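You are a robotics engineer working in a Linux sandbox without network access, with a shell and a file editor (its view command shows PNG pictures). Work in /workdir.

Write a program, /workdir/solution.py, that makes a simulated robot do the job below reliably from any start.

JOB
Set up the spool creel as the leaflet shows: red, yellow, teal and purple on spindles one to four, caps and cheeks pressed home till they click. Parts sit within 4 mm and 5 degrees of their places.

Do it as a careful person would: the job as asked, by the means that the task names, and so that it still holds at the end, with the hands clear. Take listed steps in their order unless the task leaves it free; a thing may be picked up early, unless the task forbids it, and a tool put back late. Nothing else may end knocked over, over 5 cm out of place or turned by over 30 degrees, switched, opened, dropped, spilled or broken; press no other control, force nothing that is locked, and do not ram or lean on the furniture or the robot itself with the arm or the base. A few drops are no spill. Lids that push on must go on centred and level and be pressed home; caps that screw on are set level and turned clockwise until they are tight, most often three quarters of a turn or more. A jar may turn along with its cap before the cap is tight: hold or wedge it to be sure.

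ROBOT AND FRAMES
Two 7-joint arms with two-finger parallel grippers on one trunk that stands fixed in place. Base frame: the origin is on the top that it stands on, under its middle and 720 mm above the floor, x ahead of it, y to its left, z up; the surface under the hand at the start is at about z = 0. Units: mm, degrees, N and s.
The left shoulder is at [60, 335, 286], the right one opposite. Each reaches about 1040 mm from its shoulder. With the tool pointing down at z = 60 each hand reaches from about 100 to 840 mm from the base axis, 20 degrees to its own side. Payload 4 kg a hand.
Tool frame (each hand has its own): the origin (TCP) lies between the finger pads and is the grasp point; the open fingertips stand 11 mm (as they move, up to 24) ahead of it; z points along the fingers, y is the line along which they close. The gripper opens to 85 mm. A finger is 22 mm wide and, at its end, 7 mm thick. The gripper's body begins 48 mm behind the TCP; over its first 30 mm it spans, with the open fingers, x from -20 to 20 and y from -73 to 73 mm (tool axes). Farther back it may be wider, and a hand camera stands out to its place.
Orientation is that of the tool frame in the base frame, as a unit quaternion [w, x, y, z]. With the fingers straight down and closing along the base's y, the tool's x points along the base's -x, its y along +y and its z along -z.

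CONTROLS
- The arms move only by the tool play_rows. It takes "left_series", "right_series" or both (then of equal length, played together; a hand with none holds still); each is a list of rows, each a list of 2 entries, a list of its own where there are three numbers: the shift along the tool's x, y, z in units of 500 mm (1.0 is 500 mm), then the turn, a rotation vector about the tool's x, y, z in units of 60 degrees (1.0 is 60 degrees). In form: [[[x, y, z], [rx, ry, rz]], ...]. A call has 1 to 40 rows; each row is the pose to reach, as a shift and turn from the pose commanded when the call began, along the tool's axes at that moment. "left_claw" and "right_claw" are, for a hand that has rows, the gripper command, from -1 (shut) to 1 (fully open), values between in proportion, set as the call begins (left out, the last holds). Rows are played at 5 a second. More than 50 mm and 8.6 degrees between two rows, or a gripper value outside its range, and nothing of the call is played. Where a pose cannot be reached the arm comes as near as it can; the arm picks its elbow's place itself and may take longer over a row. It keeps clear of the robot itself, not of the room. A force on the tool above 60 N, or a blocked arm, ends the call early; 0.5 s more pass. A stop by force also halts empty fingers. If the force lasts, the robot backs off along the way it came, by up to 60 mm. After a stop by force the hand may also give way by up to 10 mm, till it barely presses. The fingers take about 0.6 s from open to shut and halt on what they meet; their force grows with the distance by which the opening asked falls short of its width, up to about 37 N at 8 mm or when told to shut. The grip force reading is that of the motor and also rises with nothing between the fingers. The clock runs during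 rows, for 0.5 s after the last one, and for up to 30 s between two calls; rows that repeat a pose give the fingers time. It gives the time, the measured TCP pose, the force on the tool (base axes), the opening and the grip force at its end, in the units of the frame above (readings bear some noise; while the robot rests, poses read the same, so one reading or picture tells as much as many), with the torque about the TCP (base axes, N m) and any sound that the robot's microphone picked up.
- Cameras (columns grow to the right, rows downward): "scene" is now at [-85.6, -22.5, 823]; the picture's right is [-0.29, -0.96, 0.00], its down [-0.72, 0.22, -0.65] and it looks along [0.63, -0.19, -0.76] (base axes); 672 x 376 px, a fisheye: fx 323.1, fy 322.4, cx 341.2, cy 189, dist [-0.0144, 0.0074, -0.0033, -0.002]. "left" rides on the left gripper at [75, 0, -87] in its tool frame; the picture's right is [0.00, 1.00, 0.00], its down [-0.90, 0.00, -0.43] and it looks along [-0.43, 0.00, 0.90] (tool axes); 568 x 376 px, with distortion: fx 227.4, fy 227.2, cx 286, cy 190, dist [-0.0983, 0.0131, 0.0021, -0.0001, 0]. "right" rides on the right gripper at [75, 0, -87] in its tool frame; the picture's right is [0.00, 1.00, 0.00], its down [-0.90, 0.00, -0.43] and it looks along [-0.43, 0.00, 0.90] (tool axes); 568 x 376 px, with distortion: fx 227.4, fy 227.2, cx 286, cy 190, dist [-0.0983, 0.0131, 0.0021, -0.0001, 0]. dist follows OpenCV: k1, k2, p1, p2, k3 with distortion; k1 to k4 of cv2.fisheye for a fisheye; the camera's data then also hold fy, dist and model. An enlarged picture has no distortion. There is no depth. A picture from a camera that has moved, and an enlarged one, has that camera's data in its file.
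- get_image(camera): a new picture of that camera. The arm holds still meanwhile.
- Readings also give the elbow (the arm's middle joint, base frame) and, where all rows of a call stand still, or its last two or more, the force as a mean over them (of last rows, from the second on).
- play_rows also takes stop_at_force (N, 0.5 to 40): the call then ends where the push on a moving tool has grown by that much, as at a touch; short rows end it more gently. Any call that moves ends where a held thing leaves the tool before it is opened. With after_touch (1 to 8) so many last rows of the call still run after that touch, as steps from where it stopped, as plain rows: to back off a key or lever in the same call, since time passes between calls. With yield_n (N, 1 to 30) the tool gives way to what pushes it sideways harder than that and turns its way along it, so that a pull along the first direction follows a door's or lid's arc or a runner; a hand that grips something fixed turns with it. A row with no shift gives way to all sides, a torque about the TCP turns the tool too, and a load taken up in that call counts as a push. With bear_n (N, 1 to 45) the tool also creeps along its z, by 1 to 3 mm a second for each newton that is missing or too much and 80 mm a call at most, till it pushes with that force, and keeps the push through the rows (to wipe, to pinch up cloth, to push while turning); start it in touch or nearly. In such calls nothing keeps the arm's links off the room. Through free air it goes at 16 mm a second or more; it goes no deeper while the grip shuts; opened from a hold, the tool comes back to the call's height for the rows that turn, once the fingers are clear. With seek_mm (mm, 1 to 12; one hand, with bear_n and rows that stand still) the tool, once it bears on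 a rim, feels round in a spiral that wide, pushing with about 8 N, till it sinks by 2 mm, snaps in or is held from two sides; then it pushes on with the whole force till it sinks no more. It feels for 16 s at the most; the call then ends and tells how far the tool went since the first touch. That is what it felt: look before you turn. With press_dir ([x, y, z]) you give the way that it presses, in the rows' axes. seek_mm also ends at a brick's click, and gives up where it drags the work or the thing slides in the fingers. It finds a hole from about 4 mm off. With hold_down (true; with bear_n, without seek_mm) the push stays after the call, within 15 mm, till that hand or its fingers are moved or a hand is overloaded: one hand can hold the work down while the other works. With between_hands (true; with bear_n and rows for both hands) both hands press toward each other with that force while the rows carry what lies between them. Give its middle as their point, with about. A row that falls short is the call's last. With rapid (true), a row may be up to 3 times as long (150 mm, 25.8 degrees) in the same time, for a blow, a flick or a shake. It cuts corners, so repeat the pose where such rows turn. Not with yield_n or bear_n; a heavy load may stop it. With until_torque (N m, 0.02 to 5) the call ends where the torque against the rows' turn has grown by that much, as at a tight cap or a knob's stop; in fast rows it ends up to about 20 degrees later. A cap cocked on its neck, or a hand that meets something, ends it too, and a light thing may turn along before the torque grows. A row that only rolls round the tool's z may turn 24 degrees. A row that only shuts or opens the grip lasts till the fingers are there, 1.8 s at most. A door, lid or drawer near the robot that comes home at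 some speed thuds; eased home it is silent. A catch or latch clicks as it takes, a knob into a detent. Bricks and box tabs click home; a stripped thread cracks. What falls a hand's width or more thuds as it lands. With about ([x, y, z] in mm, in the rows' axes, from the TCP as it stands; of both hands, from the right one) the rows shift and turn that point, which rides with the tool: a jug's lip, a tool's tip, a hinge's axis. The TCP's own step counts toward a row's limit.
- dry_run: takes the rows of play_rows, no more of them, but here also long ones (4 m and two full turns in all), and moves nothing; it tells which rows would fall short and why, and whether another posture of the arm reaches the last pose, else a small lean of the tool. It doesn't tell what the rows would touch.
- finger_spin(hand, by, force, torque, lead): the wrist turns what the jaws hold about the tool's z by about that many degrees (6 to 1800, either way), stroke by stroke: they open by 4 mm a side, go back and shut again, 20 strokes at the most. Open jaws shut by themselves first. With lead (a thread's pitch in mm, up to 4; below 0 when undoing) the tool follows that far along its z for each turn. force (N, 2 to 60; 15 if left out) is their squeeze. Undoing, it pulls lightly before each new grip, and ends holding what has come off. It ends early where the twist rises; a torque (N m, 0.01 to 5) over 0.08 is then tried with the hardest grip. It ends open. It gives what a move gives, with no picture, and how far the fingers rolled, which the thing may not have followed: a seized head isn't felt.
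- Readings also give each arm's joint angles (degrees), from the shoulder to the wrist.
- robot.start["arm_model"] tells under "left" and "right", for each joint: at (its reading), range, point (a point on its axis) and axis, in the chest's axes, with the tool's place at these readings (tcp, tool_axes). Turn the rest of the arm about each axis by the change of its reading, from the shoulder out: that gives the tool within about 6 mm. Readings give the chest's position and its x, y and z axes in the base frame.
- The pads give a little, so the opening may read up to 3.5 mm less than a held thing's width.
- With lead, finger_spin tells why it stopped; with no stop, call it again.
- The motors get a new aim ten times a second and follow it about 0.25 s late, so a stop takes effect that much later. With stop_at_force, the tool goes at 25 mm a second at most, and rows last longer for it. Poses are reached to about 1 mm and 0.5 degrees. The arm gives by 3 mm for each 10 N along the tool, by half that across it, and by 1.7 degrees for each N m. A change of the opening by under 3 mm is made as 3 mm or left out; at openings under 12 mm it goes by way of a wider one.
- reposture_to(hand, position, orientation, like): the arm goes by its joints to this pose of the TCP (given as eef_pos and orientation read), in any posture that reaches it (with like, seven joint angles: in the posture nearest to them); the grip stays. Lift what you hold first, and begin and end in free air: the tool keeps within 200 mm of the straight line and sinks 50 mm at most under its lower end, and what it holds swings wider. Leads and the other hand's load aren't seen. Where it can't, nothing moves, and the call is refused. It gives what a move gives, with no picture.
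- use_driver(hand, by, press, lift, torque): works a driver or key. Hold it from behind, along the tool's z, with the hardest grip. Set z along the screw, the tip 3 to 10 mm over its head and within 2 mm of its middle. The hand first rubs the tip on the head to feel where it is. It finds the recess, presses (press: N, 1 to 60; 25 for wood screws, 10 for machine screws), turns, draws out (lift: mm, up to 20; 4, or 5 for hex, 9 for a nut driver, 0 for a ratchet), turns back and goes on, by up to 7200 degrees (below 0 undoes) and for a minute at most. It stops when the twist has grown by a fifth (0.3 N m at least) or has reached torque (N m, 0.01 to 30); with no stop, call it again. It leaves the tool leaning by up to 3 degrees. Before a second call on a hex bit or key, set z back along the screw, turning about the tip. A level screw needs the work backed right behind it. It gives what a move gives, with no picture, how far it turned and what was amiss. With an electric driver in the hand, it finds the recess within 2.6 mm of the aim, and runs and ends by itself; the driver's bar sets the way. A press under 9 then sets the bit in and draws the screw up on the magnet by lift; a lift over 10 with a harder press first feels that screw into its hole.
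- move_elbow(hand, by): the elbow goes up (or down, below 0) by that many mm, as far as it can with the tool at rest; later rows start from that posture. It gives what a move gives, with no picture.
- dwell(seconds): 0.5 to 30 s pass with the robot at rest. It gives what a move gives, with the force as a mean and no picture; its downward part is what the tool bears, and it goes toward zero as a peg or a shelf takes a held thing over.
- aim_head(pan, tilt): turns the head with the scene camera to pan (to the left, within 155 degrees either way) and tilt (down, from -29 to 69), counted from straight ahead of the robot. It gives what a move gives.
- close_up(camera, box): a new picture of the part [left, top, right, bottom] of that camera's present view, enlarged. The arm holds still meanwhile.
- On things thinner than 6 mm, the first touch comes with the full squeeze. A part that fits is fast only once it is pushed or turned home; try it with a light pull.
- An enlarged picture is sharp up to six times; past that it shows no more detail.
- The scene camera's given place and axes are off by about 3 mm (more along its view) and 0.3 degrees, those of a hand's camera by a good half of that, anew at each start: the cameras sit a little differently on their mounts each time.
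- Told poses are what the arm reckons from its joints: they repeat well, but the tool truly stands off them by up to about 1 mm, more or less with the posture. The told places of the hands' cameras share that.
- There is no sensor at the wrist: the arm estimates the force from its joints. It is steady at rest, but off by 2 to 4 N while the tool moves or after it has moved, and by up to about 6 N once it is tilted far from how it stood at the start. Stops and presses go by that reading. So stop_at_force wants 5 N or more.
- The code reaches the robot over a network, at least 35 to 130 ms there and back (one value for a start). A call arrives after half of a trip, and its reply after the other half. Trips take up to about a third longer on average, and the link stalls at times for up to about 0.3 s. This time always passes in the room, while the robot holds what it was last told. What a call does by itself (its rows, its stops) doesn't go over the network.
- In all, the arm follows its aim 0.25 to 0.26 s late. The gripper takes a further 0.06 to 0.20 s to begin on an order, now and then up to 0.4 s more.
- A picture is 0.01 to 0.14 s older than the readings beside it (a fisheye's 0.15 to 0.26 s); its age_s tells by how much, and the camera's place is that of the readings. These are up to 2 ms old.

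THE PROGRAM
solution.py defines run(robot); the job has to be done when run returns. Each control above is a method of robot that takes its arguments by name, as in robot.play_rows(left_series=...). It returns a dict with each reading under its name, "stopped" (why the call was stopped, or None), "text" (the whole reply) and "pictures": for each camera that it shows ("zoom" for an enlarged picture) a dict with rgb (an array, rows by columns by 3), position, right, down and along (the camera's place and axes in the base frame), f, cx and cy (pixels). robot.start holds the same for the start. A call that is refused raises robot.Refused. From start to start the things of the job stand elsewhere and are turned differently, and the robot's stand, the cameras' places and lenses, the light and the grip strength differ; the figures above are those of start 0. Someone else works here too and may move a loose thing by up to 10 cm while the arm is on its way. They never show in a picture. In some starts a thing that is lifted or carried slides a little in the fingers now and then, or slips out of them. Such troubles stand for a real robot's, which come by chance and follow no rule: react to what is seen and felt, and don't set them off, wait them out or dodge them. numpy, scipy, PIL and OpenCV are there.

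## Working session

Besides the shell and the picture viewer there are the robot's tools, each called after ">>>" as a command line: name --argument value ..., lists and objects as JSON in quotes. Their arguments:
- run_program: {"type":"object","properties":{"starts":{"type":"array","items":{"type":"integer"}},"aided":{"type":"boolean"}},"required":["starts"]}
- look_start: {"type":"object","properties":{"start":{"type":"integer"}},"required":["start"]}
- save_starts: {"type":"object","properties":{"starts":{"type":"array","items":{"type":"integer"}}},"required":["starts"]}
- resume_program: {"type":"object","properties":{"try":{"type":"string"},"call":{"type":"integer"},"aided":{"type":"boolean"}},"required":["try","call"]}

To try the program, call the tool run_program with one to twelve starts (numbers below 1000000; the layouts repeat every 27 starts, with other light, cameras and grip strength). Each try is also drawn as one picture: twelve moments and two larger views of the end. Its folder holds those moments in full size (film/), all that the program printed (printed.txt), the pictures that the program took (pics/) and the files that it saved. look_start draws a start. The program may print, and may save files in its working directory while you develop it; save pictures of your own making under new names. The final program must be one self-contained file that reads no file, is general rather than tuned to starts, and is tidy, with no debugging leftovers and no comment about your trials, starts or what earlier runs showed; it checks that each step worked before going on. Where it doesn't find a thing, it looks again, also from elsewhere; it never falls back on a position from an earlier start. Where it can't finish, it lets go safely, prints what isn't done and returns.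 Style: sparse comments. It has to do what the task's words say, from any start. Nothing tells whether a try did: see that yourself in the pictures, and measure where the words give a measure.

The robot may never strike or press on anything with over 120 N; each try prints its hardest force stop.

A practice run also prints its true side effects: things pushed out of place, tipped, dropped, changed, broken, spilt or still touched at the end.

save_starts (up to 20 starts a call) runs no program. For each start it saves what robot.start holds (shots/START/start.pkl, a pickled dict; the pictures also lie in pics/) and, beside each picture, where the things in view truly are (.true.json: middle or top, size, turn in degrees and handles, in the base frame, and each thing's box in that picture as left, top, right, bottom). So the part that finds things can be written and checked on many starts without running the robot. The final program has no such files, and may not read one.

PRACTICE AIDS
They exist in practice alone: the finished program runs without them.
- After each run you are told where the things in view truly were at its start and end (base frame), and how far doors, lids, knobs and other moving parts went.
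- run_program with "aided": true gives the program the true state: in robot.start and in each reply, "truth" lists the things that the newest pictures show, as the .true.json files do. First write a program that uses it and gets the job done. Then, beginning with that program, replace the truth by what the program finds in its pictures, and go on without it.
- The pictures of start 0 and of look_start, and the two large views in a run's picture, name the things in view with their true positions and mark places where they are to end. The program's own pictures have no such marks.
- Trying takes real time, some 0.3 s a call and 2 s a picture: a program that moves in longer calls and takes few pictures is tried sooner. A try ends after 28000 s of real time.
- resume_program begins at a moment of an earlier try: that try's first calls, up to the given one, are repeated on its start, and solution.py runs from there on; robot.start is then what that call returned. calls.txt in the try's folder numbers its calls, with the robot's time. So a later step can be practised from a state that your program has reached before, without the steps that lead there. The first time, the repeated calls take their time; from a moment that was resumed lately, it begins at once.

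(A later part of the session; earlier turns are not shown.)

```bash
cd /workdir; cat src/a_geom.py src/b_parts.py src/d_arm.py
```

```text
"""Sets up the spool creel: washers, spools, caps, cheeks, reed and tension bars, in the leaflet's order."""
import contextlib
import dataclasses
import functools
import itertools
import re

import cv2
import numpy as np
from scipy.ndimage import gaussian_filter1d
from scipy.optimize import least_squares
from scipy.spatial.transform import Rotation

UP = np.array([0.0, 0.0, 1.0])


# ---------------------------------------------------------------- poses (4 x 4, mm and degrees)

def shift(x=0.0, y=0.0, z=0.0):
    T = np.eye(4)
    T[:3, 3] = x, y, z
    return T


def turn(x=0.0, y=0.0, z=0.0):
    T = np.eye(4)
    T[:3, :3] = Rotation.from_rotvec([x, y, z], degrees=True).as_matrix()
    return T


def inv(T):
    return np.linalg.inv(T)


def apply(T, points):
    return np.asarray(points, float) @ T[:3, :3].T + T[:3, 3]


def rotvec(T):
    return Rotation.from_matrix(T[:3, :3]).as_rotvec(degrees=True)


def unit(v):
    return v / np.maximum(np.linalg.norm(v, axis=-1, keepdims=True), 1e-9)


def yaw_of(T):
    return np.degrees(np.arctan2(T[1, 0], T[0, 0]))


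def lean_of(T):
    return np.degrees(np.arccos(np.clip(T[2, 2], -1, 1)))


def apart(A, B):
    return np.linalg.norm(A[:3, 3] - B[:3, 3])


def numbers(T):
    return np.r_[T[:3, 3], rotvec(T)]


def pose_of(six):
    return shift(*six[:3]) @ turn(*six[3:])


def blend(A, B, t):
    T = A @ turn(*rotvec(inv(A) @ B) * t)
    T[:3, 3] = A[:3, 3] + (B[:3, 3] - A[:3, 3]) * t
    return T


# ---------------------------------------------------------------- shapes

class Piece:
    """A box, or a cylinder along one axis, between two corners; a cut one is taken out of its solid."""

    def __init__(self, x, y, z, axis=None, cut=False, drawn=True):
        span = np.array([(-s, s) if np.isscalar(s) else s for s in (x, y, z)], float)
        self.middle, self.half = span.mean(1), np.ptp(span, axis=1) / 2
        self.axis, self.cut, self.drawn = axis, cut, drawn

    def distance(self, points):
        p = np.abs(points - self.middle)
        if self.axis is None:
            d = p - self.half
        else:
            a, b, c = self.axis, (self.axis + 1) % 3, (self.axis + 2) % 3
            d = np.stack([p[..., a] - self.half[a], np.hypot(p[..., b], p[..., c]) - self.half[b]], -1)
        return np.linalg.norm(np.maximum(d, 0), axis=-1) + np.minimum(d.max(-1), 0)

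    def creases(self, step):
        """Yields points, their tangents and two normals of the faces that meet there."""
        E = np.eye(3)
        if self.axis is None:
            for a, s, t in itertools.product(range(3), (-1, 1), (-1, 1)):
                u, v = E[(a + 1) % 3] * s, E[(a + 2) % 3] * t
                points = self.middle + (u + v) * self.half + self.along(a, step)
                yield [np.broadcast_to(w, points.shape) for w in (points, E[a], u, v)]
            return
        a, radius = self.axis, self.half[(self.axis + 1) % 3]
        angle = np.linspace(0, 2 * np.pi, max(24, int(2 * np.pi * radius / step)), endpoint=False)[:, None]
        out = np.cos(angle) * E[(a + 1) % 3] + np.sin(angle) * E[(a + 2) % 3]
        for s in (-1, 1):
            points = self.middle + out * radius + E[a] * s * self.half[a]
            yield [np.broadcast_to(w, points.shape) for w in (points, np.cross(E[a], out), out, E[a] * s)]

    def flanks(self, eye, step):
        """Yields the two lines where a cylinder's side turns away from the eye."""
        axis, radius = np.eye(3)[self.axis], self.half[(self.axis + 1) % 3]
        to_eye = (eye - self.middle) * (1 - axis)
        cos = radius / max(np.linalg.norm(to_eye), 1e-6)
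        for s in (-1, 1) if cos < 0.7 else ():
            out = unit(to_eye) * cos + np.cross(axis, unit(to_eye)) * s * np.sqrt(1 - cos ** 2)
            points = self.middle + out * radius + self.along(self.axis, step)
            yield [np.broadcast_to(w, points.shape) for w in (points, axis, out)]

    def along(self, a, step):
        n = max(2, int(2 * self.half[a] / step))
        return np.outer((2 * np.arange(n) + 1) / n - 1, np.eye(3)[a] * self.half[a])


class Easel(Piece):
    """A box whose side toward -y leans back by 30 degrees."""

    def distance(self, points):
        return np.maximum(super().distance(points), (points - self.middle + self.half) @ [0, -0.866, 0.5])


class Solid:
    def __init__(self, *pieces, step=2.0):
        self.pieces, self.step = pieces, step
        self.low = np.min([p.middle - p.half for p in pieces if not p.cut], 0)
        self.high = np.max([p.middle + p.half for p in pieces if not p.cut], 0)
        self.middle, self.radius = (self.low + self.high) / 2, np.linalg.norm(self.high - self.low) / 2
        self.sharp = None

    def distance(self, points):
        d = np.min([p.distance(points) for p in self.pieces if not p.cut], 0)
        return np.max([d] + [0.02 - p.distance(points) for p in self.pieces if p.cut], 0)

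    def outline(self, eye):
        """Points, tangents and outward directions of the edges that may show from the eye."""
        if self.sharp is None:
            found = [edge for p in self.pieces if p.drawn for edge in p.creases(self.step)]
            P, T, U, V = (np.concatenate(c) for c in zip(*found))
            sides = np.array([s * U + t * V for s in (-1, 1) for t in (-1, 1)])
            empty = self.distance(P + 0.2 * sides) > 0
            keep = empty.sum(0) % 2 == 1
            self.sharp = P[keep], T[keep], unit((sides * empty[..., None]).sum(0))[keep]
        lines = [line for p in self.pieces if p.drawn and p.axis is not None and not p.cut
                 for line in p.flanks(eye, self.step)]
        return [np.concatenate(c) for c in zip(self.sharp, *lines)]

    def balls(self):
        """Rows of x, y, z and radius that fill the solid, with the corners of its boxes."""
        rows = []
        for p in self.pieces:
            if p.cut:
                continue
            r = p.half.min()
            n = np.ceil(2 * (p.half - r) / max(1.3 * r, 7)).astype(int) + 1
            grid = np.array(list(itertools.product(*map(np.linspace, r - p.half, p.half - r, n)))) + p.middle
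            grid = grid[p.distance(grid) < 0.5 - r]
            rim = np.concatenate([edge[0][::1 if p.axis is None else 2] for edge in p.creases(1e3)])
            if p.axis is None:
                rim = p.middle + p.half * np.array(list(itertools.product((-1, 1), repeat=3)))
            rows += [np.c_[grid, np.full(len(grid), r)], np.c_[rim, np.zeros(len(rim))]]
        return np.concatenate(rows)


class Thing:
    def __init__(self, solid, pose, name=""):
        self.solid, self.pose, self.name = solid, pose, name

    @property
    def middle(self):
        return apply(self.pose, self.solid.middle)

    def at(self, pose):
        return Thing(self.solid, pose, self.name)

    def boxed(self, margin):
        return Thing(Solid(Piece(*zip(self.solid.low - margin, self.solid.high + margin))), self.pose)

    def corners(self):
        return apply(self.pose, list(itertools.product(*zip(self.solid.low, self.solid.high))))

    def distance(self, points):
        return self.solid.distance((points - self.pose[:3, 3]) @ self.pose[:3, :3])

    def hides(self, points, eye):
        """Which of the points this thing hides from the eye."""
        to_eye, reach = unit(eye - points), np.linalg.norm(eye - points, axis=1)
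        near = np.linalg.norm(np.cross(self.middle - points, to_eye), axis=1) < self.solid.radius
        live, gone, hidden = np.flatnonzero(near), np.zeros(len(points)), np.zeros(len(points), bool)
        for _ in range(60):
            if not len(live):
                break
            d = self.distance(points[live] + to_eye[live] * gone[live, None])
            hidden[live[d < 0]] = True
            gone[live] += np.maximum(d, 0.8)
            live = live[(d >= 0) & (gone[live] < reach[live])]
        return hidden


# ---------------------------------------------------------------- the kit's parts, each in its own frame

DECK, TIP = 24.0, 115.6
SPINDLES = [(x, 47.0) for x in (-105, -35, 35, 105)]
SLOTS = [(x, -40.0) for x in (-100, 100)]
PEGS = [(x, 0.0) for x in (-81, -27, 27, 81)]
YARNS = ("red", "yellow", "teal", "purple")
CHEEK_PLACES = [(-65.0, 95.0), (45.0, 95.0)]


def about(middle, half):
    return middle - half, middle + half


BASE = Solid(Piece(145, 80, (0, DECK)),
             *[Piece(about(x, 4), about(y, 4), (DECK - 1, TIP - 2.3), axis=2) for x, y in SPINDLES],
             *[Piece(about(x, 2.5), about(y, 2.5), (TIP - 3, TIP), axis=2) for x, y in SPINDLES],
             *[Piece(about(x, 6.27), about(y, 20.3), (10, DECK), cut=True) for x, y in SLOTS], step=3)
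WASHER = Solid(Piece(18.95, 18.95, (0, 5), axis=2), Piece(4.6, 4.6, (0, 5), axis=2, cut=True))
SPOOL = Solid(Piece(26, 26, (0, 5), axis=2), Piece(24.4, 24.4, (1, 69), axis=2), Piece(26, 26, (65, 70), axis=2),
              Piece(5.1, 5.1, (0, 70), axis=2, cut=True))
CAP = Solid(Piece(10.4, 10.4, (0, 15.8), axis=2), Piece(7.5, 7.5, (15, 17.8), axis=2, drawn=False),
            Piece(4.4, 4.4, (15, 19.8), axis=2), Piece(4.2, 4.2, (0, 12), axis=2, cut=True), step=1)
CHEEK = Solid(Piece(36, 6, (0, 12)), Piece(20, 6, (-13, 1), drawn=False),
              *[Piece(about(x, 16.2), 6, (12, 36.3)) for x in (-19.8, 19.8)],
              *[Piece(about(s * x, half - inset), 6, (36.3, top)) for s in (-1, 1)
                for x, half in ((9.55, 5.95), (31.25, 4.75)) for inset, top in ((0, 54.3), (1.5, 58.3))])
REED = Solid(Piece(107.7, 3, (0, 61.6)), *[Piece(about(x, 3), 7.2, (0, 61.6)) for x in (-110.5, 110.5)], step=3)
BAR = Solid(Piece(108.5, 4.6, 4.6, axis=0), Piece(115.6, 4.4, 4.4, axis=0, drawn=False),
            *[Piece(about(x, 3), 8.3, 8.3, axis=0) for x in (-110.5, 110.5)])
BOARD = Solid(Piece(110, (-35, 85), (0, 8)),
              *[Piece(about(x, r), r, (7, top), axis=2, drawn=False) for x, _ in PEGS for r, top in ((3, 28), (8, 16))], step=3)
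RACK = Solid(Piece(115, 120, (0, 6)), Piece(110, (79, 111), (5, 20), drawn=False),
             *[Piece(about(x, 6), (-110, 50), (5, 28), drawn=False) for x in (-60, 60)], step=3)
LEAFLET = Solid(Easel(215, (-104, 100), (0, 275), drawn=False))


# ---------------------------------------------------------------- the robot's own shape

LENS = np.array([75.0, 0.0, -87.0])
LENS_AXES = np.array([[0, 1, 0], [-0.902, 0, -0.432], [-0.432, 0, 0.902]])
POST = Solid(Piece(47, 47, (0, 335), axis=2))
MAST_FOOT = Solid(Piece(50, 50, (0, 75), axis=2), Piece((-65, 75), 27, (70, 110)))


def fingertip(gap):
    """How far the fingertips stand ahead of the TCP at this opening."""
    return np.sqrt(57 ** 2 - (gap / 2 - 6) ** 2) - 33


@functools.lru_cache(None)
def fingers(gap):
    h, t = gap / 2, fingertip(gap)
    pieces = [Piece(20, 63 + 0.14 * gap, (-97, -49), drawn=False)]
    for s in (-1, 1):
        def side(a, b):
            return sorted((s * a, s * b))
        pieces += [Piece(11, side(h, h + 6.5), (t - 37.5, t)),
                   Piece(8, side(h + 1, h + 10.8), (t - 43, t - 6.5), drawn=False),
                   Piece(8, side(h + 1, h + 12.7), (t - 43, t - 9), drawn=False),
                   Piece(15, side(h - 1, h + 30), (t - 57, t - 43), drawn=False),
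                   Piece(19, side(max(h - 12, 0), min(h + 46, 75)), (t - 76, t - 56), drawn=False)]
    return Solid(*pieces, step=1.5)


@functools.lru_cache(None)
def hand_balls(gap):
    rest = Solid(Piece(38, 38, (-172, -96), axis=2), Piece((-56, -34), 16, (-125, -80)),
                 Piece((63, 98), 13, (-117, -81)), Piece((35, 70), 9, (-128, -102)),
                 Piece((30, 80), 46, (-178, -128)), Piece(46, 46, (-355, -165), axis=2))
    return np.concatenate([fingers(gap).balls, rest.balls])


def place_balls(poses, balls):
    """Balls given in a frame, at each of that frame's poses."""
    centres = balls[:, :3] @ np.swapaxes(poses[..., :3, :3], -1, -2) + poses[..., None, :3, 3]
    return np.concatenate([centres, np.broadcast_to(balls[:, 3:], (*centres.shape[:-1], 1))], -1)


def clearance(balls, things, far):
    """The least gap, up to far, between each set of balls and each thing."""
    x, y, z, r = np.ascontiguousarray(balls.reshape(-1, 4).T)
    lows, highs = [c - r - far for c in (x, y, z)], [c + r + far for c in (x, y, z)]
    span = np.min(lows, 1), np.max(highs, 1)
    gaps = np.full((len(balls), len(things)), float(far))
    for k, thing in enumerate(things):
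        low, high = thing.corners().min(0), thing.corners().max(0)
        if np.all(span[0] < high) and np.all(span[1] > low):
            near = np.flatnonzero(np.all([(lows[a] < high[a]) & (highs[a] > low[a]) for a in range(3)], 0))
            d = thing.distance(np.c_[x[near], y[near], z[near]]) - r[near]
            np.minimum.at(gaps[:, k], near // (len(r) // len(balls)), d)
    return gaps


def rod(a, b, radius):
    length = np.linalg.norm(b - a)
    T = shift(*a)
    T[:3, :3] = Rotation.align_vectors([b - a], [UP])[0].as_matrix()
    return Thing(Solid(Piece(radius, radius, (-radius, length + radius), axis=2)), T)


class Arm:
    """Kinematics of one arm, elbow up; its third joint is the free choice."""

    def __init__(self, start, side):
        model = start["arm_model"][side]
        chest = shift(*start["chest position"])
        chest[:3, :3] = np.array(start["chest axes"], float).T
        self.axes, self.points = unit(np.array(model["axis"]) @ chest[:3, :3].T), apply(chest, model["point"])
        self.at, self.limits = np.array(model["at"]), np.array(model["range"], float)
        self.limits[0] = -125, 125      # farther round, the arm gets behind the mast
        self.tool = shift(*model["tcp"])
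        self.tool[:3, :3] = np.array(model["tool_axes"]).T
        self.tool = chest @ self.tool
        tool, points, axes = (a[0] for a in self.forward(np.zeros((1, 7))))
        self.signs, self.upright = np.sign(axes.sum(1)), tool[:3, :3]
        self.shoulder = np.r_[points[0, :2], points[1, 2]]
        self.lengths = np.diff([*points[1::2, 2], tool[2, 3]])

    def forward(self, joints):
        T = np.tile(np.eye(4), (len(joints), 1, 1))
        points, axes = [], []
        for point, axis, angle in zip(self.points, self.axes, np.radians(joints - self.at).T):
            points.append(T[:, :3, :3] @ point + T[:, :3, 3])
            axes.append(T[:, :3, :3] @ axis)
            T[:, :3, :3] = T[:, :3, :3] @ Rotation.from_rotvec(np.outer(angle, axis)).as_matrix()
            T[:, :3, 3] = points[-1] - T[:, :3, :3] @ point
        return T @ self.tool, np.stack(points, 1), np.stack(axes, 1)

    def inverse(self, poses, third):
        """Joint angles for each pose, and how far they stay from their limits (negative: out of reach)."""
        upper, fore, hand = self.lengths
        w = poses[:, :3, 3] - hand * poses[:, :3, 2] - self.shoulder
        cos = ((w ** 2).sum(1) - upper ** 2 - fore ** 2) / (2 * upper * fore)
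        q4 = np.arccos(np.clip(cos, -1, 1))
        q3 = np.radians(third) * self.signs[2] + np.zeros(len(w))
        a, b, c = fore * np.sin(q4) * np.cos(q3), fore * np.sin(q4) * np.sin(q3), upper + fore * np.cos(q4)
        out = np.sqrt(np.maximum(w[:, 0] ** 2 + w[:, 1] ** 2 - b ** 2, 0))
        q1 = np.arctan2(w[:, 1], w[:, 0]) - np.arctan2(b, out)
        q2 = np.arctan2(out, w[:, 2]) - np.arctan2(a, c)
        elbow = Rotation.from_euler("ZYZ", np.c_[q1, q2, q3]) * Rotation.from_rotvec(np.outer(q4, [0, 1, 0]))
        M = elbow.as_matrix().transpose(0, 2, 1) @ poses[:, :3, :3] @ self.upright.T
        wrist = np.arctan2(M[:, 1, 2], M[:, 0, 2]), np.arccos(np.clip(M[:, 2, 2], -1, 1)), np.arctan2(M[:, 2, 1], -M[:, 2, 0])
        joints = np.degrees(np.stack([q1, q2, q3, q4, *wrist], 1)) * self.signs
        room = np.minimum(joints - self.limits[:, 0], self.limits[:, 1] - joints)
        room[:, 3] = np.minimum(room[:, 3] * 1.5, joints[:, 3] - 14)
        room[:, 5] = np.minimum(room[:, 5], joints[:, 5] - 8)
        return joints, np.where(out > 60, room.min(1), -1)

    def link_balls(self, joints):
        points = self.forward(joints)[1]
        t = np.linspace(0, 1, 8)[:, None]
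        centres = np.concatenate([points[:, 1, None] * (1 - t[2:]) + points[:, 3, None] * t[2:],
                                  points[:, 3, None] * (1 - t[1:]) + points[:, 5, None] * t[1:]], 1)
        return np.concatenate([centres, np.full((*centres.shape[:2], 1), 58.0)], 2)
```

```bash
cd /workdir; cat src/e_hand.py src/g_plan.py
```

```text
class Hopeless(Exception):
    """The job can't be finished."""


class Hiccup(Exception):
    """A step did not work out; it may be tried again."""


class Refusal(Hiccup):
    """The robot won't make a move."""


class Awkward(Hiccup):
    """The part in the fingers has to be set down and taken anew."""


class Lost(Hiccup):
    """A part is not where it was taken to be."""

    def __init__(self, part, how):
        super().__init__(f"the {part.name} {how}")
        self.part = part


def pointing_down(yaw, tilt=0.0):
    """The tool's orientation. Its camera looks toward yaw; a positive tilt brings the camera over the TCP."""
    return turn(z=yaw) @ turn(y=180 + tilt)


class Hand:
    """One hand's moves and pictures, and what it holds."""

    def __init__(self, robot, side, reading, sounds):
        self.robot, self.side, self.reading, self.sounds = robot, side, reading, sounds
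        self.arm = Arm(robot.start, side)
        self.correction, self.calibrated = np.eye(4), False
        self.held, self.grasp = None, None

    def call(self, control, **arguments):
        try:
            reply = getattr(self.robot, control)(**arguments)
        except self.robot.Refused as refusal:
            raise Refusal(f"{control} was refused: {refusal}") from None
        self.reading.update(reply)
        self.sounds += re.findall("snap|pop", str(reply.get("heard")))
        if self.held and ("left the tool" in str(reply.get("stopped")) or self.gap < self.grasp.width / 2 - 1):
            load, self.held = self.load, None
            raise Lost(load, "slipped out of the fingers")
        return reply

    @property
    def pose(self):
        T = shift(*self.reading[self.side + "_eef_pos"])
        T[:3, :3] = Rotation.from_quat(np.roll(self.reading[self.side + "_orientation"], -1)).as_matrix()
        return T

    @property
    def joints(self):
        return np.array(self.reading[self.side + "_joint angles"], float)

    @property
    def gap(self):
        return self.reading[self.side + "_finger_gap"]

    @property
    def load(self):
        """What it holds, where that is now."""
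        return self.held.at(self.pose @ self.held.pose)

    def balls(self):
        """The hand and its load, in the tool's frame."""
        load = [place_balls(self.held.pose, self.held.solid.balls)] if self.held else []
        return np.concatenate([hand_balls(round(self.gap)), *load])

    def lowest(self, pose):
        """The height of the lowest point of the hand and its load, with the tool at that pose."""
        balls = place_balls(pose, self.balls())
        return (balls[:, 2] - balls[:, 3]).min()

    def links(self, joints=None):
        T, points, _ = (a[0] for a in self.arm.forward((self.joints if joints is None else joints)[None]))
        return [rod(points[1], points[3], 52), rod(points[3], points[5], 48), rod(points[5], apply(T, -150 * UP), 48),
                Thing(Solid(Piece((-56, 98), 46, (-178, -80)), Piece(20, 75, (-97, 24))), T)]

    def series(self, goals, step, rest):
        start = here = self.pose
        poses = []
        for goal in goals:
            n = int(max(apart(here, goal) / step, np.linalg.norm(rotvec(inv(here) @ goal)) / 6)) + 1
            poses += [blend(here, goal, (i + 1) / n) for i in range(n)]
            here = goal
        steps = [inv(start) @ T for T in poses + poses[-1:] * rest]
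        return {self.side + "_series": [[(S[:3, 3] / 500).tolist(), (rotvec(S) / 60).tolist()] for S in steps[:40]]}

    def move(self, *goals, step=20.0, rest=1, **options):
        """Straight lines through the goals."""
        return self.call("play_rows", **self.series(goals, step, rest), **options)

    def approach(self, *goals, **options):
        """The same, gently, where nothing should be met."""
        met = self.move(*goals, stop_at_force=10, **options)["stopped"]
        if met or apart(self.pose, goals[-1]) > 3.5:
            raise Hiccup("the hand met something" if met else "the arm falls short")

    def settle(self, goal, within=0.6):
        """To the goal, and then by what it still falls short."""
        for _ in range(3):
            self.move(goal, step=15.0, rest=2)
            if apart(self.pose @ shift(z=40), goal @ shift(z=40)) < within:
                break

    def open(self, opening, rest=4):
        return self.call("play_rows", **{self.side + "_series": [[[0, 0, 0], [0, 0, 0]]] * rest,
                                         self.side + "_claw": float(np.clip(opening / 42.5 - 1, -1, 1))})

    def swing(self, start, goal):
        """By the joints from one posture to another, in hops that stay near a straight line."""
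        poses = self.arm.forward(np.linspace(start, goal, 9))[0]
        path, span = poses[:, :3, 3], np.abs(goal - start).max()
        bulge = np.linalg.norm(path - np.linspace(path[0], path[-1], 9), axis=1).max()
        if bulge < 90 and path[:, 2].min() > path[[0, -1], 2].min() - 30 and span < 130:
            orientation = np.roll(Rotation.from_matrix(poses[-1, :3, :3]).as_quat(), 1)
            with contextlib.suppress(*[Refusal] * int(span > 20)):
                reply = self.call("reposture_to", hand=self.side, position=path[-1].tolist(),
                                  orientation=orientation.tolist(), like=goal.tolist())
                if reply["stopped"]:
                    raise Hiccup(reply["stopped"])
                return
        self.swing(start, (start + goal) / 2)
        self.swing((start + goal) / 2, goal)

    def look(self, points=None, margin=0.0):
        """A picture of its camera, enlarged to hold these points."""
        eye, T = self.robot.start["pictures"][self.side], self.pose
        size = np.array(eye["rgb"].shape[1::-1], float)
        low, high = np.zeros(2), size
        if points is not None:
            p = (apply(inv(T), points) - LENS) @ LENS_AXES.T
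            p[:, 2] = np.maximum(p[:, 2], 0.55 * np.linalg.norm(p[:, :2], axis=1))
            K = np.array([[eye["f"], 0, eye["cx"]], [0, eye["fy"], eye["cy"]], [0, 0, 1]])
            pixels = cv2.projectPoints(p, np.zeros(3), np.zeros(3), K, np.array(eye["dist"], float))[0][:, 0]
            pad = margin * eye["f"] / p[:, 2:]
            low, high = np.clip((pixels - pad).min(0), 0, size), np.clip((pixels + pad).max(0), 0, size)
            half = size / 2 * np.clip(((high - low) / size).max(), 1 / 6, 1)
            middle = np.clip((low + high) / 2, half, size - half)
            low, high = middle - half, middle + half
        reply = self.call("close_up", camera=self.side, box=[int(round(v)) for v in (*low, *high)])
        return View(reply["pictures"]["zoom"], T @ self.correction @ inv(T), [Thing(fingers(round(self.gap)), T)])


# ---------------------------------------------------------------- choosing postures and ways

PARKED = np.array([0, -25, 0, 50, 0, 55, 90.0])
CARRY = 138.0


def crowding(gaps, ample, least):
    """A cost that grows as the gaps shrink, and is infinite where one is too small."""
    return np.where(gaps.min(-1) < least, np.inf, (np.clip(1 - gaps / ample, 0, None) ** 2).sum(-1) * 8)


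def lift_of(part):
    """How far a part has to rise to pass over everything."""
    return max(CARRY - part.corners()[:, 2].min(), 12)


def upward(lows, rise):
    """Tracks: for each pose, those on the way straight up from it."""
    return np.stack([shift(z=rise * t) @ lows for t in (0, 0.08, 0.2, 0.35, 0.55, 0.75, 1)], 1)


def aside(poses, ahead):
    """The tool moved so that its camera sees what was under the load."""
    across = unit(poses[..., :3, 1] * [1, 1, 0])
    moved = poses.copy()
    moved[..., :3, 3] += ahead * np.cross(across, UP) + 22 * across
    return moved


def on_tiptoe(yaw, tilt):
    """The tool's pose over a point that its shut fingertips rest on."""
    return pointing_down(yaw, tilt) @ shift(-11 * np.sign(tilt), 0, -fingertip(0))


def from_above(tools):
    return (tools[:, 2, 2] < -0.5) & (np.abs(tools[:, 2, 1]) < 0.5)


class Planner:
    def __init__(self, bench):
        self.bench = bench
        self.tried, self.shunned = [], []

    def around(self, hand):
        """What the links of this hand's arm have to keep clear of."""
        return self.bench.obstacles(self.bench.posts[self.bench.hands.index(hand)], *self.bench.parts)

    def stances(self, hand, tracks, cost):
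        """The best posture at the end of each track of tool poses, with its cost."""
        best, postures = np.full(len(tracks), np.inf), np.zeros((len(tracks), 7))
        things = self.around(hand) + [link for h in self.bench.hands if h is not hand for link in h.links(PARKED)]
        for third in range(-75, 76, 15):
            joints, room = hand.arm.inverse(tracks.reshape(-1, 4, 4), third)
            joints, room = joints.reshape(len(tracks), -1, 7), room.reshape(len(tracks), -1).min(1)
            here = cost + crowding(room[:, None], 40, 5) + (third / 45) ** 2 + (np.ptp(joints, axis=1).max(1) / 40) ** 2
            for side, posture in self.shunned:
                here += 12 * (side == hand.side) * np.exp(-(np.abs(joints[:, -1] - posture).max(1) / 25) ** 2)
            live = np.flatnonzero(here < best)
            if len(live):
                balls = hand.arm.link_balls(joints[live][:, [0, -1]].reshape(-1, 7)).reshape(len(live), -1, 4)
                here = here[live] + crowding(clearance(balls, things, 70), 70, 12)
                better = live[here < best[live]]
                best[better], postures[better] = here[here < best[live]], joints[better, -1]
        return best, postures

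    def room_for(self, tracks, gap, *without, least=0.5):
        """The cost of how near the hand comes to things along each track."""
        gaps = clearance(place_balls(tracks, hand_balls(round(min(gap, 85)))), self.bench.obstacles(*without), 18)
        return crowding(gaps, 18, least) + crowding(gaps, 3, least) / 2 + (tracks[:, 0, 2, 1] / 0.3) ** 2

    def placings(self, part, grasp, tool, *without):
        """The ways to set a part down at its pose, with the tool so in its frame: its poses, the tracks and their costs."""
        kind = kind_of(part.name)
        seats = (part.pose @ kind.turns)[from_above(part.pose @ kind.turns @ tool)]
        if not len(seats):
            return seats, seats, np.array([np.inf])
        tracks = upward(shift(z=grasp.let_go) @ seats @ tool, lift_of(part) - grasp.let_go)
        tracks = np.concatenate([tracks, aside(tracks[:, -1:], -15 if kind.long else 40)], 1)
        return seats, tracks, self.room_for(tracks, grasp.width + kind.slack, *without, least=-1.5)

    def pick(self, part, seat, *without):
        """The cost, hand, posture over the part, turn of the part and grasp that suit both the part and its seat."""
        kind, best = kind_of(part.name), (np.inf,)
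        for grasp in sorted(kind.grasps, key=lambda grasp: grasp.cost):
            turns = kind.turns[from_above(part.pose @ kind.turns @ grasp.pose)]
            if not len(turns) or grasp.cost > best[0]:
                continue
            ups = upward(part.pose @ turns @ grasp.pose, lift_of(part))
            up_cost = self.room_for(ups, grasp.opening, part, *without)
            if not np.isfinite(up_cost.min()):
                continue
            _, downs, down_cost = self.placings(part.at(seat), grasp, grasp.pose, part, *without)
            for hand in self.bench.hands if np.isfinite(down_cost.min()) else ():
                (a, starts), (b, ends) = self.stances(hand, ups, up_cost), self.stances(hand, downs, down_cost)
                total = (a + np.abs(starts - hand.joints).max(1) / 200)[:, None] + b + grasp.cost
                total += np.abs(starts[:, None] - ends).max(2) / 120
                if total.min() < best[0]:
                    i = total.min(1).argmin()
                    best = total.min(), hand, starts[i], turns[i], grasp
        return best

    def place(self, hand, seat):
        """The posture beside the seat, and the part's pose in it."""
        seats, tracks, cost = self.placings(hand.held.at(seat), hand.grasp, inv(hand.held.pose))
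        if np.isfinite(cost.min()):
            cost, postures = self.stances(hand, tracks, cost)
            cost += np.abs(postures - hand.joints).max(1) / 120
        if not np.isfinite(cost.min()):
            raise Awkward(f"the {hand.held.name} can't be set down as it is held")
        return postures[cost.argmin()], seats[cost.argmin()]

    def resting_places(self, part):
        """Poses in which the part could stand or lie in the clear, the handiest first."""
        bench, kind = self.bench, kind_of(part.name)
        low, high = bench.spots.min(0) + [140, 70, -1], bench.spots.max(0) - [140, 70, -1]
        spots = bench.spots[np.all((bench.spots > low) & (bench.spots < high), axis=1) & ~bench.unseen]
        others, rests = bench.things(part) + bench.room[1:], []
        for lie, turns in ((kind.upright, ANY_WAY[:1 if kind.free is ROUND else 12:3]), (kind.flat, ANY_WAY[::3])):
            poses = np.array([shift(*spot) @ T @ lie for spot in spots for T in turns])
            room = clearance(place_balls(poses, part.boxed(0).solid.balls), others, 70).min(1)
            worth = room - np.linalg.norm(poses[:, :3, 3] - part.middle, axis=1) / 25 - np.abs(poses[:, 1, 3]) / 15
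            chosen = []
            for pose in poses[room > 15][np.argsort(-worth[room > 15])]:
                if all(apart(pose, other) > 110 or np.linalg.norm(rotvec(inv(other) @ pose)) > 1 for other in chosen):
                    chosen.append(pose)
            rests += chosen[:8 * len(turns)]
        return rests

    def relay(self, part, seat):
        """A resting place from which the part can go to its seat or be stood up, and the plan to take it there; or None."""
        rests = self.resting_places(part)
        for rest in rests:
            cost, *plan = self.pick(part, rest)
            if np.isfinite(cost) and any(np.isfinite(self.pick(part.at(rest), goal, part)[0]) for goal in [seat, *rests[:4]]):
                return rest, plan

    def meeting(self, giver, taker, grasp):
        """Postures in mid-air from which one hand can take the other's load, and the load's turn for that grasp."""
        poses = np.concatenate([shift(330, 0, 400) @ ANY_WAY @ turn(x=roll) for roll in (45, -45)])
        gives = poses @ inv(giver.held.pose)
        spin = min(TWO_WAYS, key=lambda T: (giver.held.pose @ T @ grasp.pose)[0, 0])
        tracks = np.stack([poses @ spin @ grasp.pose @ shift(z=-back) for back in (0, 50, 100)], 1)
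        facing = 20 * gives[:, 1, 2] * np.sign(giver.arm.shoulder[1])
        (a, held), (b, ready) = self.stances(giver, gives[:, None], facing), self.stances(taker, tracks, facing)
        return held[(a + b).argmin()], ready[(a + b).argmin()], spin

    def vantage(self, hand, point, distance, seen_from=(), part=None):
        """A posture from which the hand's camera sees the point, and from another side than before. A part there is
        to be hidden little, and to be seen in depth from the two sides together."""
        back = shift(*-(LENS + distance * unit(np.array([-0.25, 0, 1]))))
        poses = np.concatenate([shift(*point) @ ANY_WAY @ pointing_down(0, tilt) @ back for tilt in (-30, -15, 0, 15, 35)])
        eyes = poses[:, :3] @ [*LENS, 1]
        cost = crowding(clearance(place_balls(poses, hand.balls()), self.bench.obstacles(), 60), 60, 25)
        cost += 6 * (1 + poses[:, 2, 2])
        for T in seen_from:
            cost += 5 * np.maximum(0, poses[:, :3, 1] @ T[:3, 1]) ** 2
            if part:
                line = T[:3, 1] if kind_of(part.name).free is ROUND else part.pose[:3, 0]
                cost += 25 * np.exp(-(np.cross(unit(eyes - point), unit(apply(T, LENS) - point)) @ line / 0.35) ** 2)
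        if part:
            marks = apply(part.pose, np.random.default_rng(0).choice(part.solid.outline(1e3 * UP)[0], 24))
            hidden = [thing.hides(np.tile(marks, (len(eyes), 1)), np.repeat(eyes, 24, 0)) for thing in self.bench.things(part)]
            cost += 40 * np.any(hidden, 0).reshape(-1, 24).mean(1)
        cost, postures = self.stances(hand, poses[:, None], cost)
        cost += np.abs(postures - hand.joints).max(1) / 120
        return cost.min(), postures[cost.argmin()]

    def touching(self, part, tracks, cost):
        """The hand, its posture and the number of the track that suit shut fingertips best."""
        cost, options = cost + self.room_for(tracks, 0, *self.bench.fallen, least=-1.5), []
        for hand in self.bench.hands:
            total, postures = self.stances(hand, tracks, cost)
            total += np.abs(postures - hand.joints).max(1) / 40
            options.append((total.min(), hand, postures[total.argmin()], total.argmin()))
        total, *best = min(options, key=lambda option: option[0])
        if not np.isfinite(total):
            raise Lost(part, "is where the fingers can't get at it")
        return best

    def pressing(self, part):
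        """The hand, its posture over a part, and the pose in which its shut fingertips rest on the part."""
        top = part.pose @ shift(z=part.solid.high[2]) @ kind_of(part.name).turns
        tools = np.concatenate([top @ on_tiptoe(yaw, tilt) for yaw, tilt in ((0, 0), (25, 0), (-25, 0), (0, 15), (0, -15))])
        hand, posture, k = self.touching(part, upward(tools, CARRY - top[0, 2, 3]), 600 * (1 + tools[:, 2, 2]))
        return hand, posture, tools[k]

    def dragging(self, part):
        """The same for a part that is hemmed in, and the shift that draws it into the clear."""
        above = part.middle + np.outer(np.arange(60), UP)
        top = above[part.distance(above) < 5][-1] - 5 * UP
        ways, things = np.array([shift(*35 * T[:2, 0]) for T in ANY_WAY]), self.bench.obstacles(part)
        scrape = [clearance(place_balls(shift(z=2) @ (np.eye(4) + t * (ways - np.eye(4))) @ part.pose, part.solid.balls), things, 3)
                  for t in (0.25, 0.6, 1)]
        cost = crowding(np.min(scrape, 0), 3, -2) + crowding(clearance(place_balls(ways, np.r_[top, 0][None]), things, 70), 70, 0)
        best = np.argsort(cost)[:5]
        tools = np.concatenate([shift(*top) @ ANY_WAY @ on_tiptoe(0, tilt) for tilt in (0, 25, -25, 45, -45, 60)])
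        tracks = np.concatenate([np.concatenate([upward(way @ tools, CARRY - top[2]), upward(tools, CARRY - top[2])], 1) for way in ways[best]])
        hand, posture, k = self.touching(part, tracks, 10 * np.repeat(cost[best], len(tools)))
        return hand, posture, tools[k % len(tools)], ways[best[k // len(tools)]]

    def is_free(self, hand, way):
        """Whether the arm may swing through these postures; near their ends it may be as close to things as it is there."""
        joints = np.concatenate([np.linspace(a, b, int(np.abs(b - a).max() / 3) + 2) for a, b in zip(way, way[1:])])
        poses = hand.arm.forward(joints)[0]
        other = [link for h in self.bench.hands if h is not hand for link in h.links()]
        other += [h.load for h in self.bench.hands if h is not hand and h.held]
        low = Thing(Solid(Piece(3000, 3000, (-500, 75))), np.eye(4))
        gone = np.r_[0, np.cumsum(np.abs(np.diff(joints, axis=0)).max(1))][:, None]
        for balls, things in ((place_balls(poses, hand.balls()), self.bench.obstacles() + other + [low]),
                              (hand.arm.link_balls(joints), self.around(hand) + other)):
            gaps = clearance(balls, things, 25)
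            need = np.minimum(np.minimum(gaps[0] + 0.3 * gone, gaps[-1] + 0.3 * (gone[-1] - gone)) - 3, 18)
            if np.any(gaps < need):
                return False
        return True

    def ways(self, hand, goal):
        """Lists of postures that lead to the goal, the plainest first."""
        start = hand.joints
        yield [start, goal]

        def lifted(joints, by):
            higher, room = hand.arm.inverse(shift(z=by) @ hand.arm.forward(joints[None])[0], joints[2])
            return higher[0] if room[0] > 2 else joints

        for by in (40, 100, 200, 300):
            yield [start, lifted((start + goal) / 2, by), goal]
            yield [start, lifted(start, by), lifted(goal, by), goal]
        random = np.random.default_rng(0)
        for k in range(150):
            a, b = lifted(start, random.uniform(0, 300)), lifted(goal, random.uniform(0, 300))
            middle = lifted(a + (b - a) * random.uniform(size=7), 100) + random.normal(size=7) * (5 + k / 8)
            yield [start, a, np.clip(middle, *(hand.arm.limits + [5, -5]).T), b, goal]

    def travel(self, hand, goal):
        if np.abs(hand.joints - goal).max() < 1:
            return
        way = next((way for way in self.ways(hand, goal) if self.is_free(hand, way)), None)
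        if way is None:
            raise Awkward("the arm finds no free way")
        for a, b in zip(way, way[1:]):
            if np.abs(b - a).max() > 0.5:
                hand.swing(a, b)

    def go(self, hand, goal):
        """Takes this arm to a posture, with the other one out of its way."""
        self.tried = [(hand.side, goal)]
        for other in self.bench.hands:
            if other is not hand and np.abs(other.joints - PARKED).max() > 8:
                self.travel(other, PARKED)
        self.travel(hand, goal)
```

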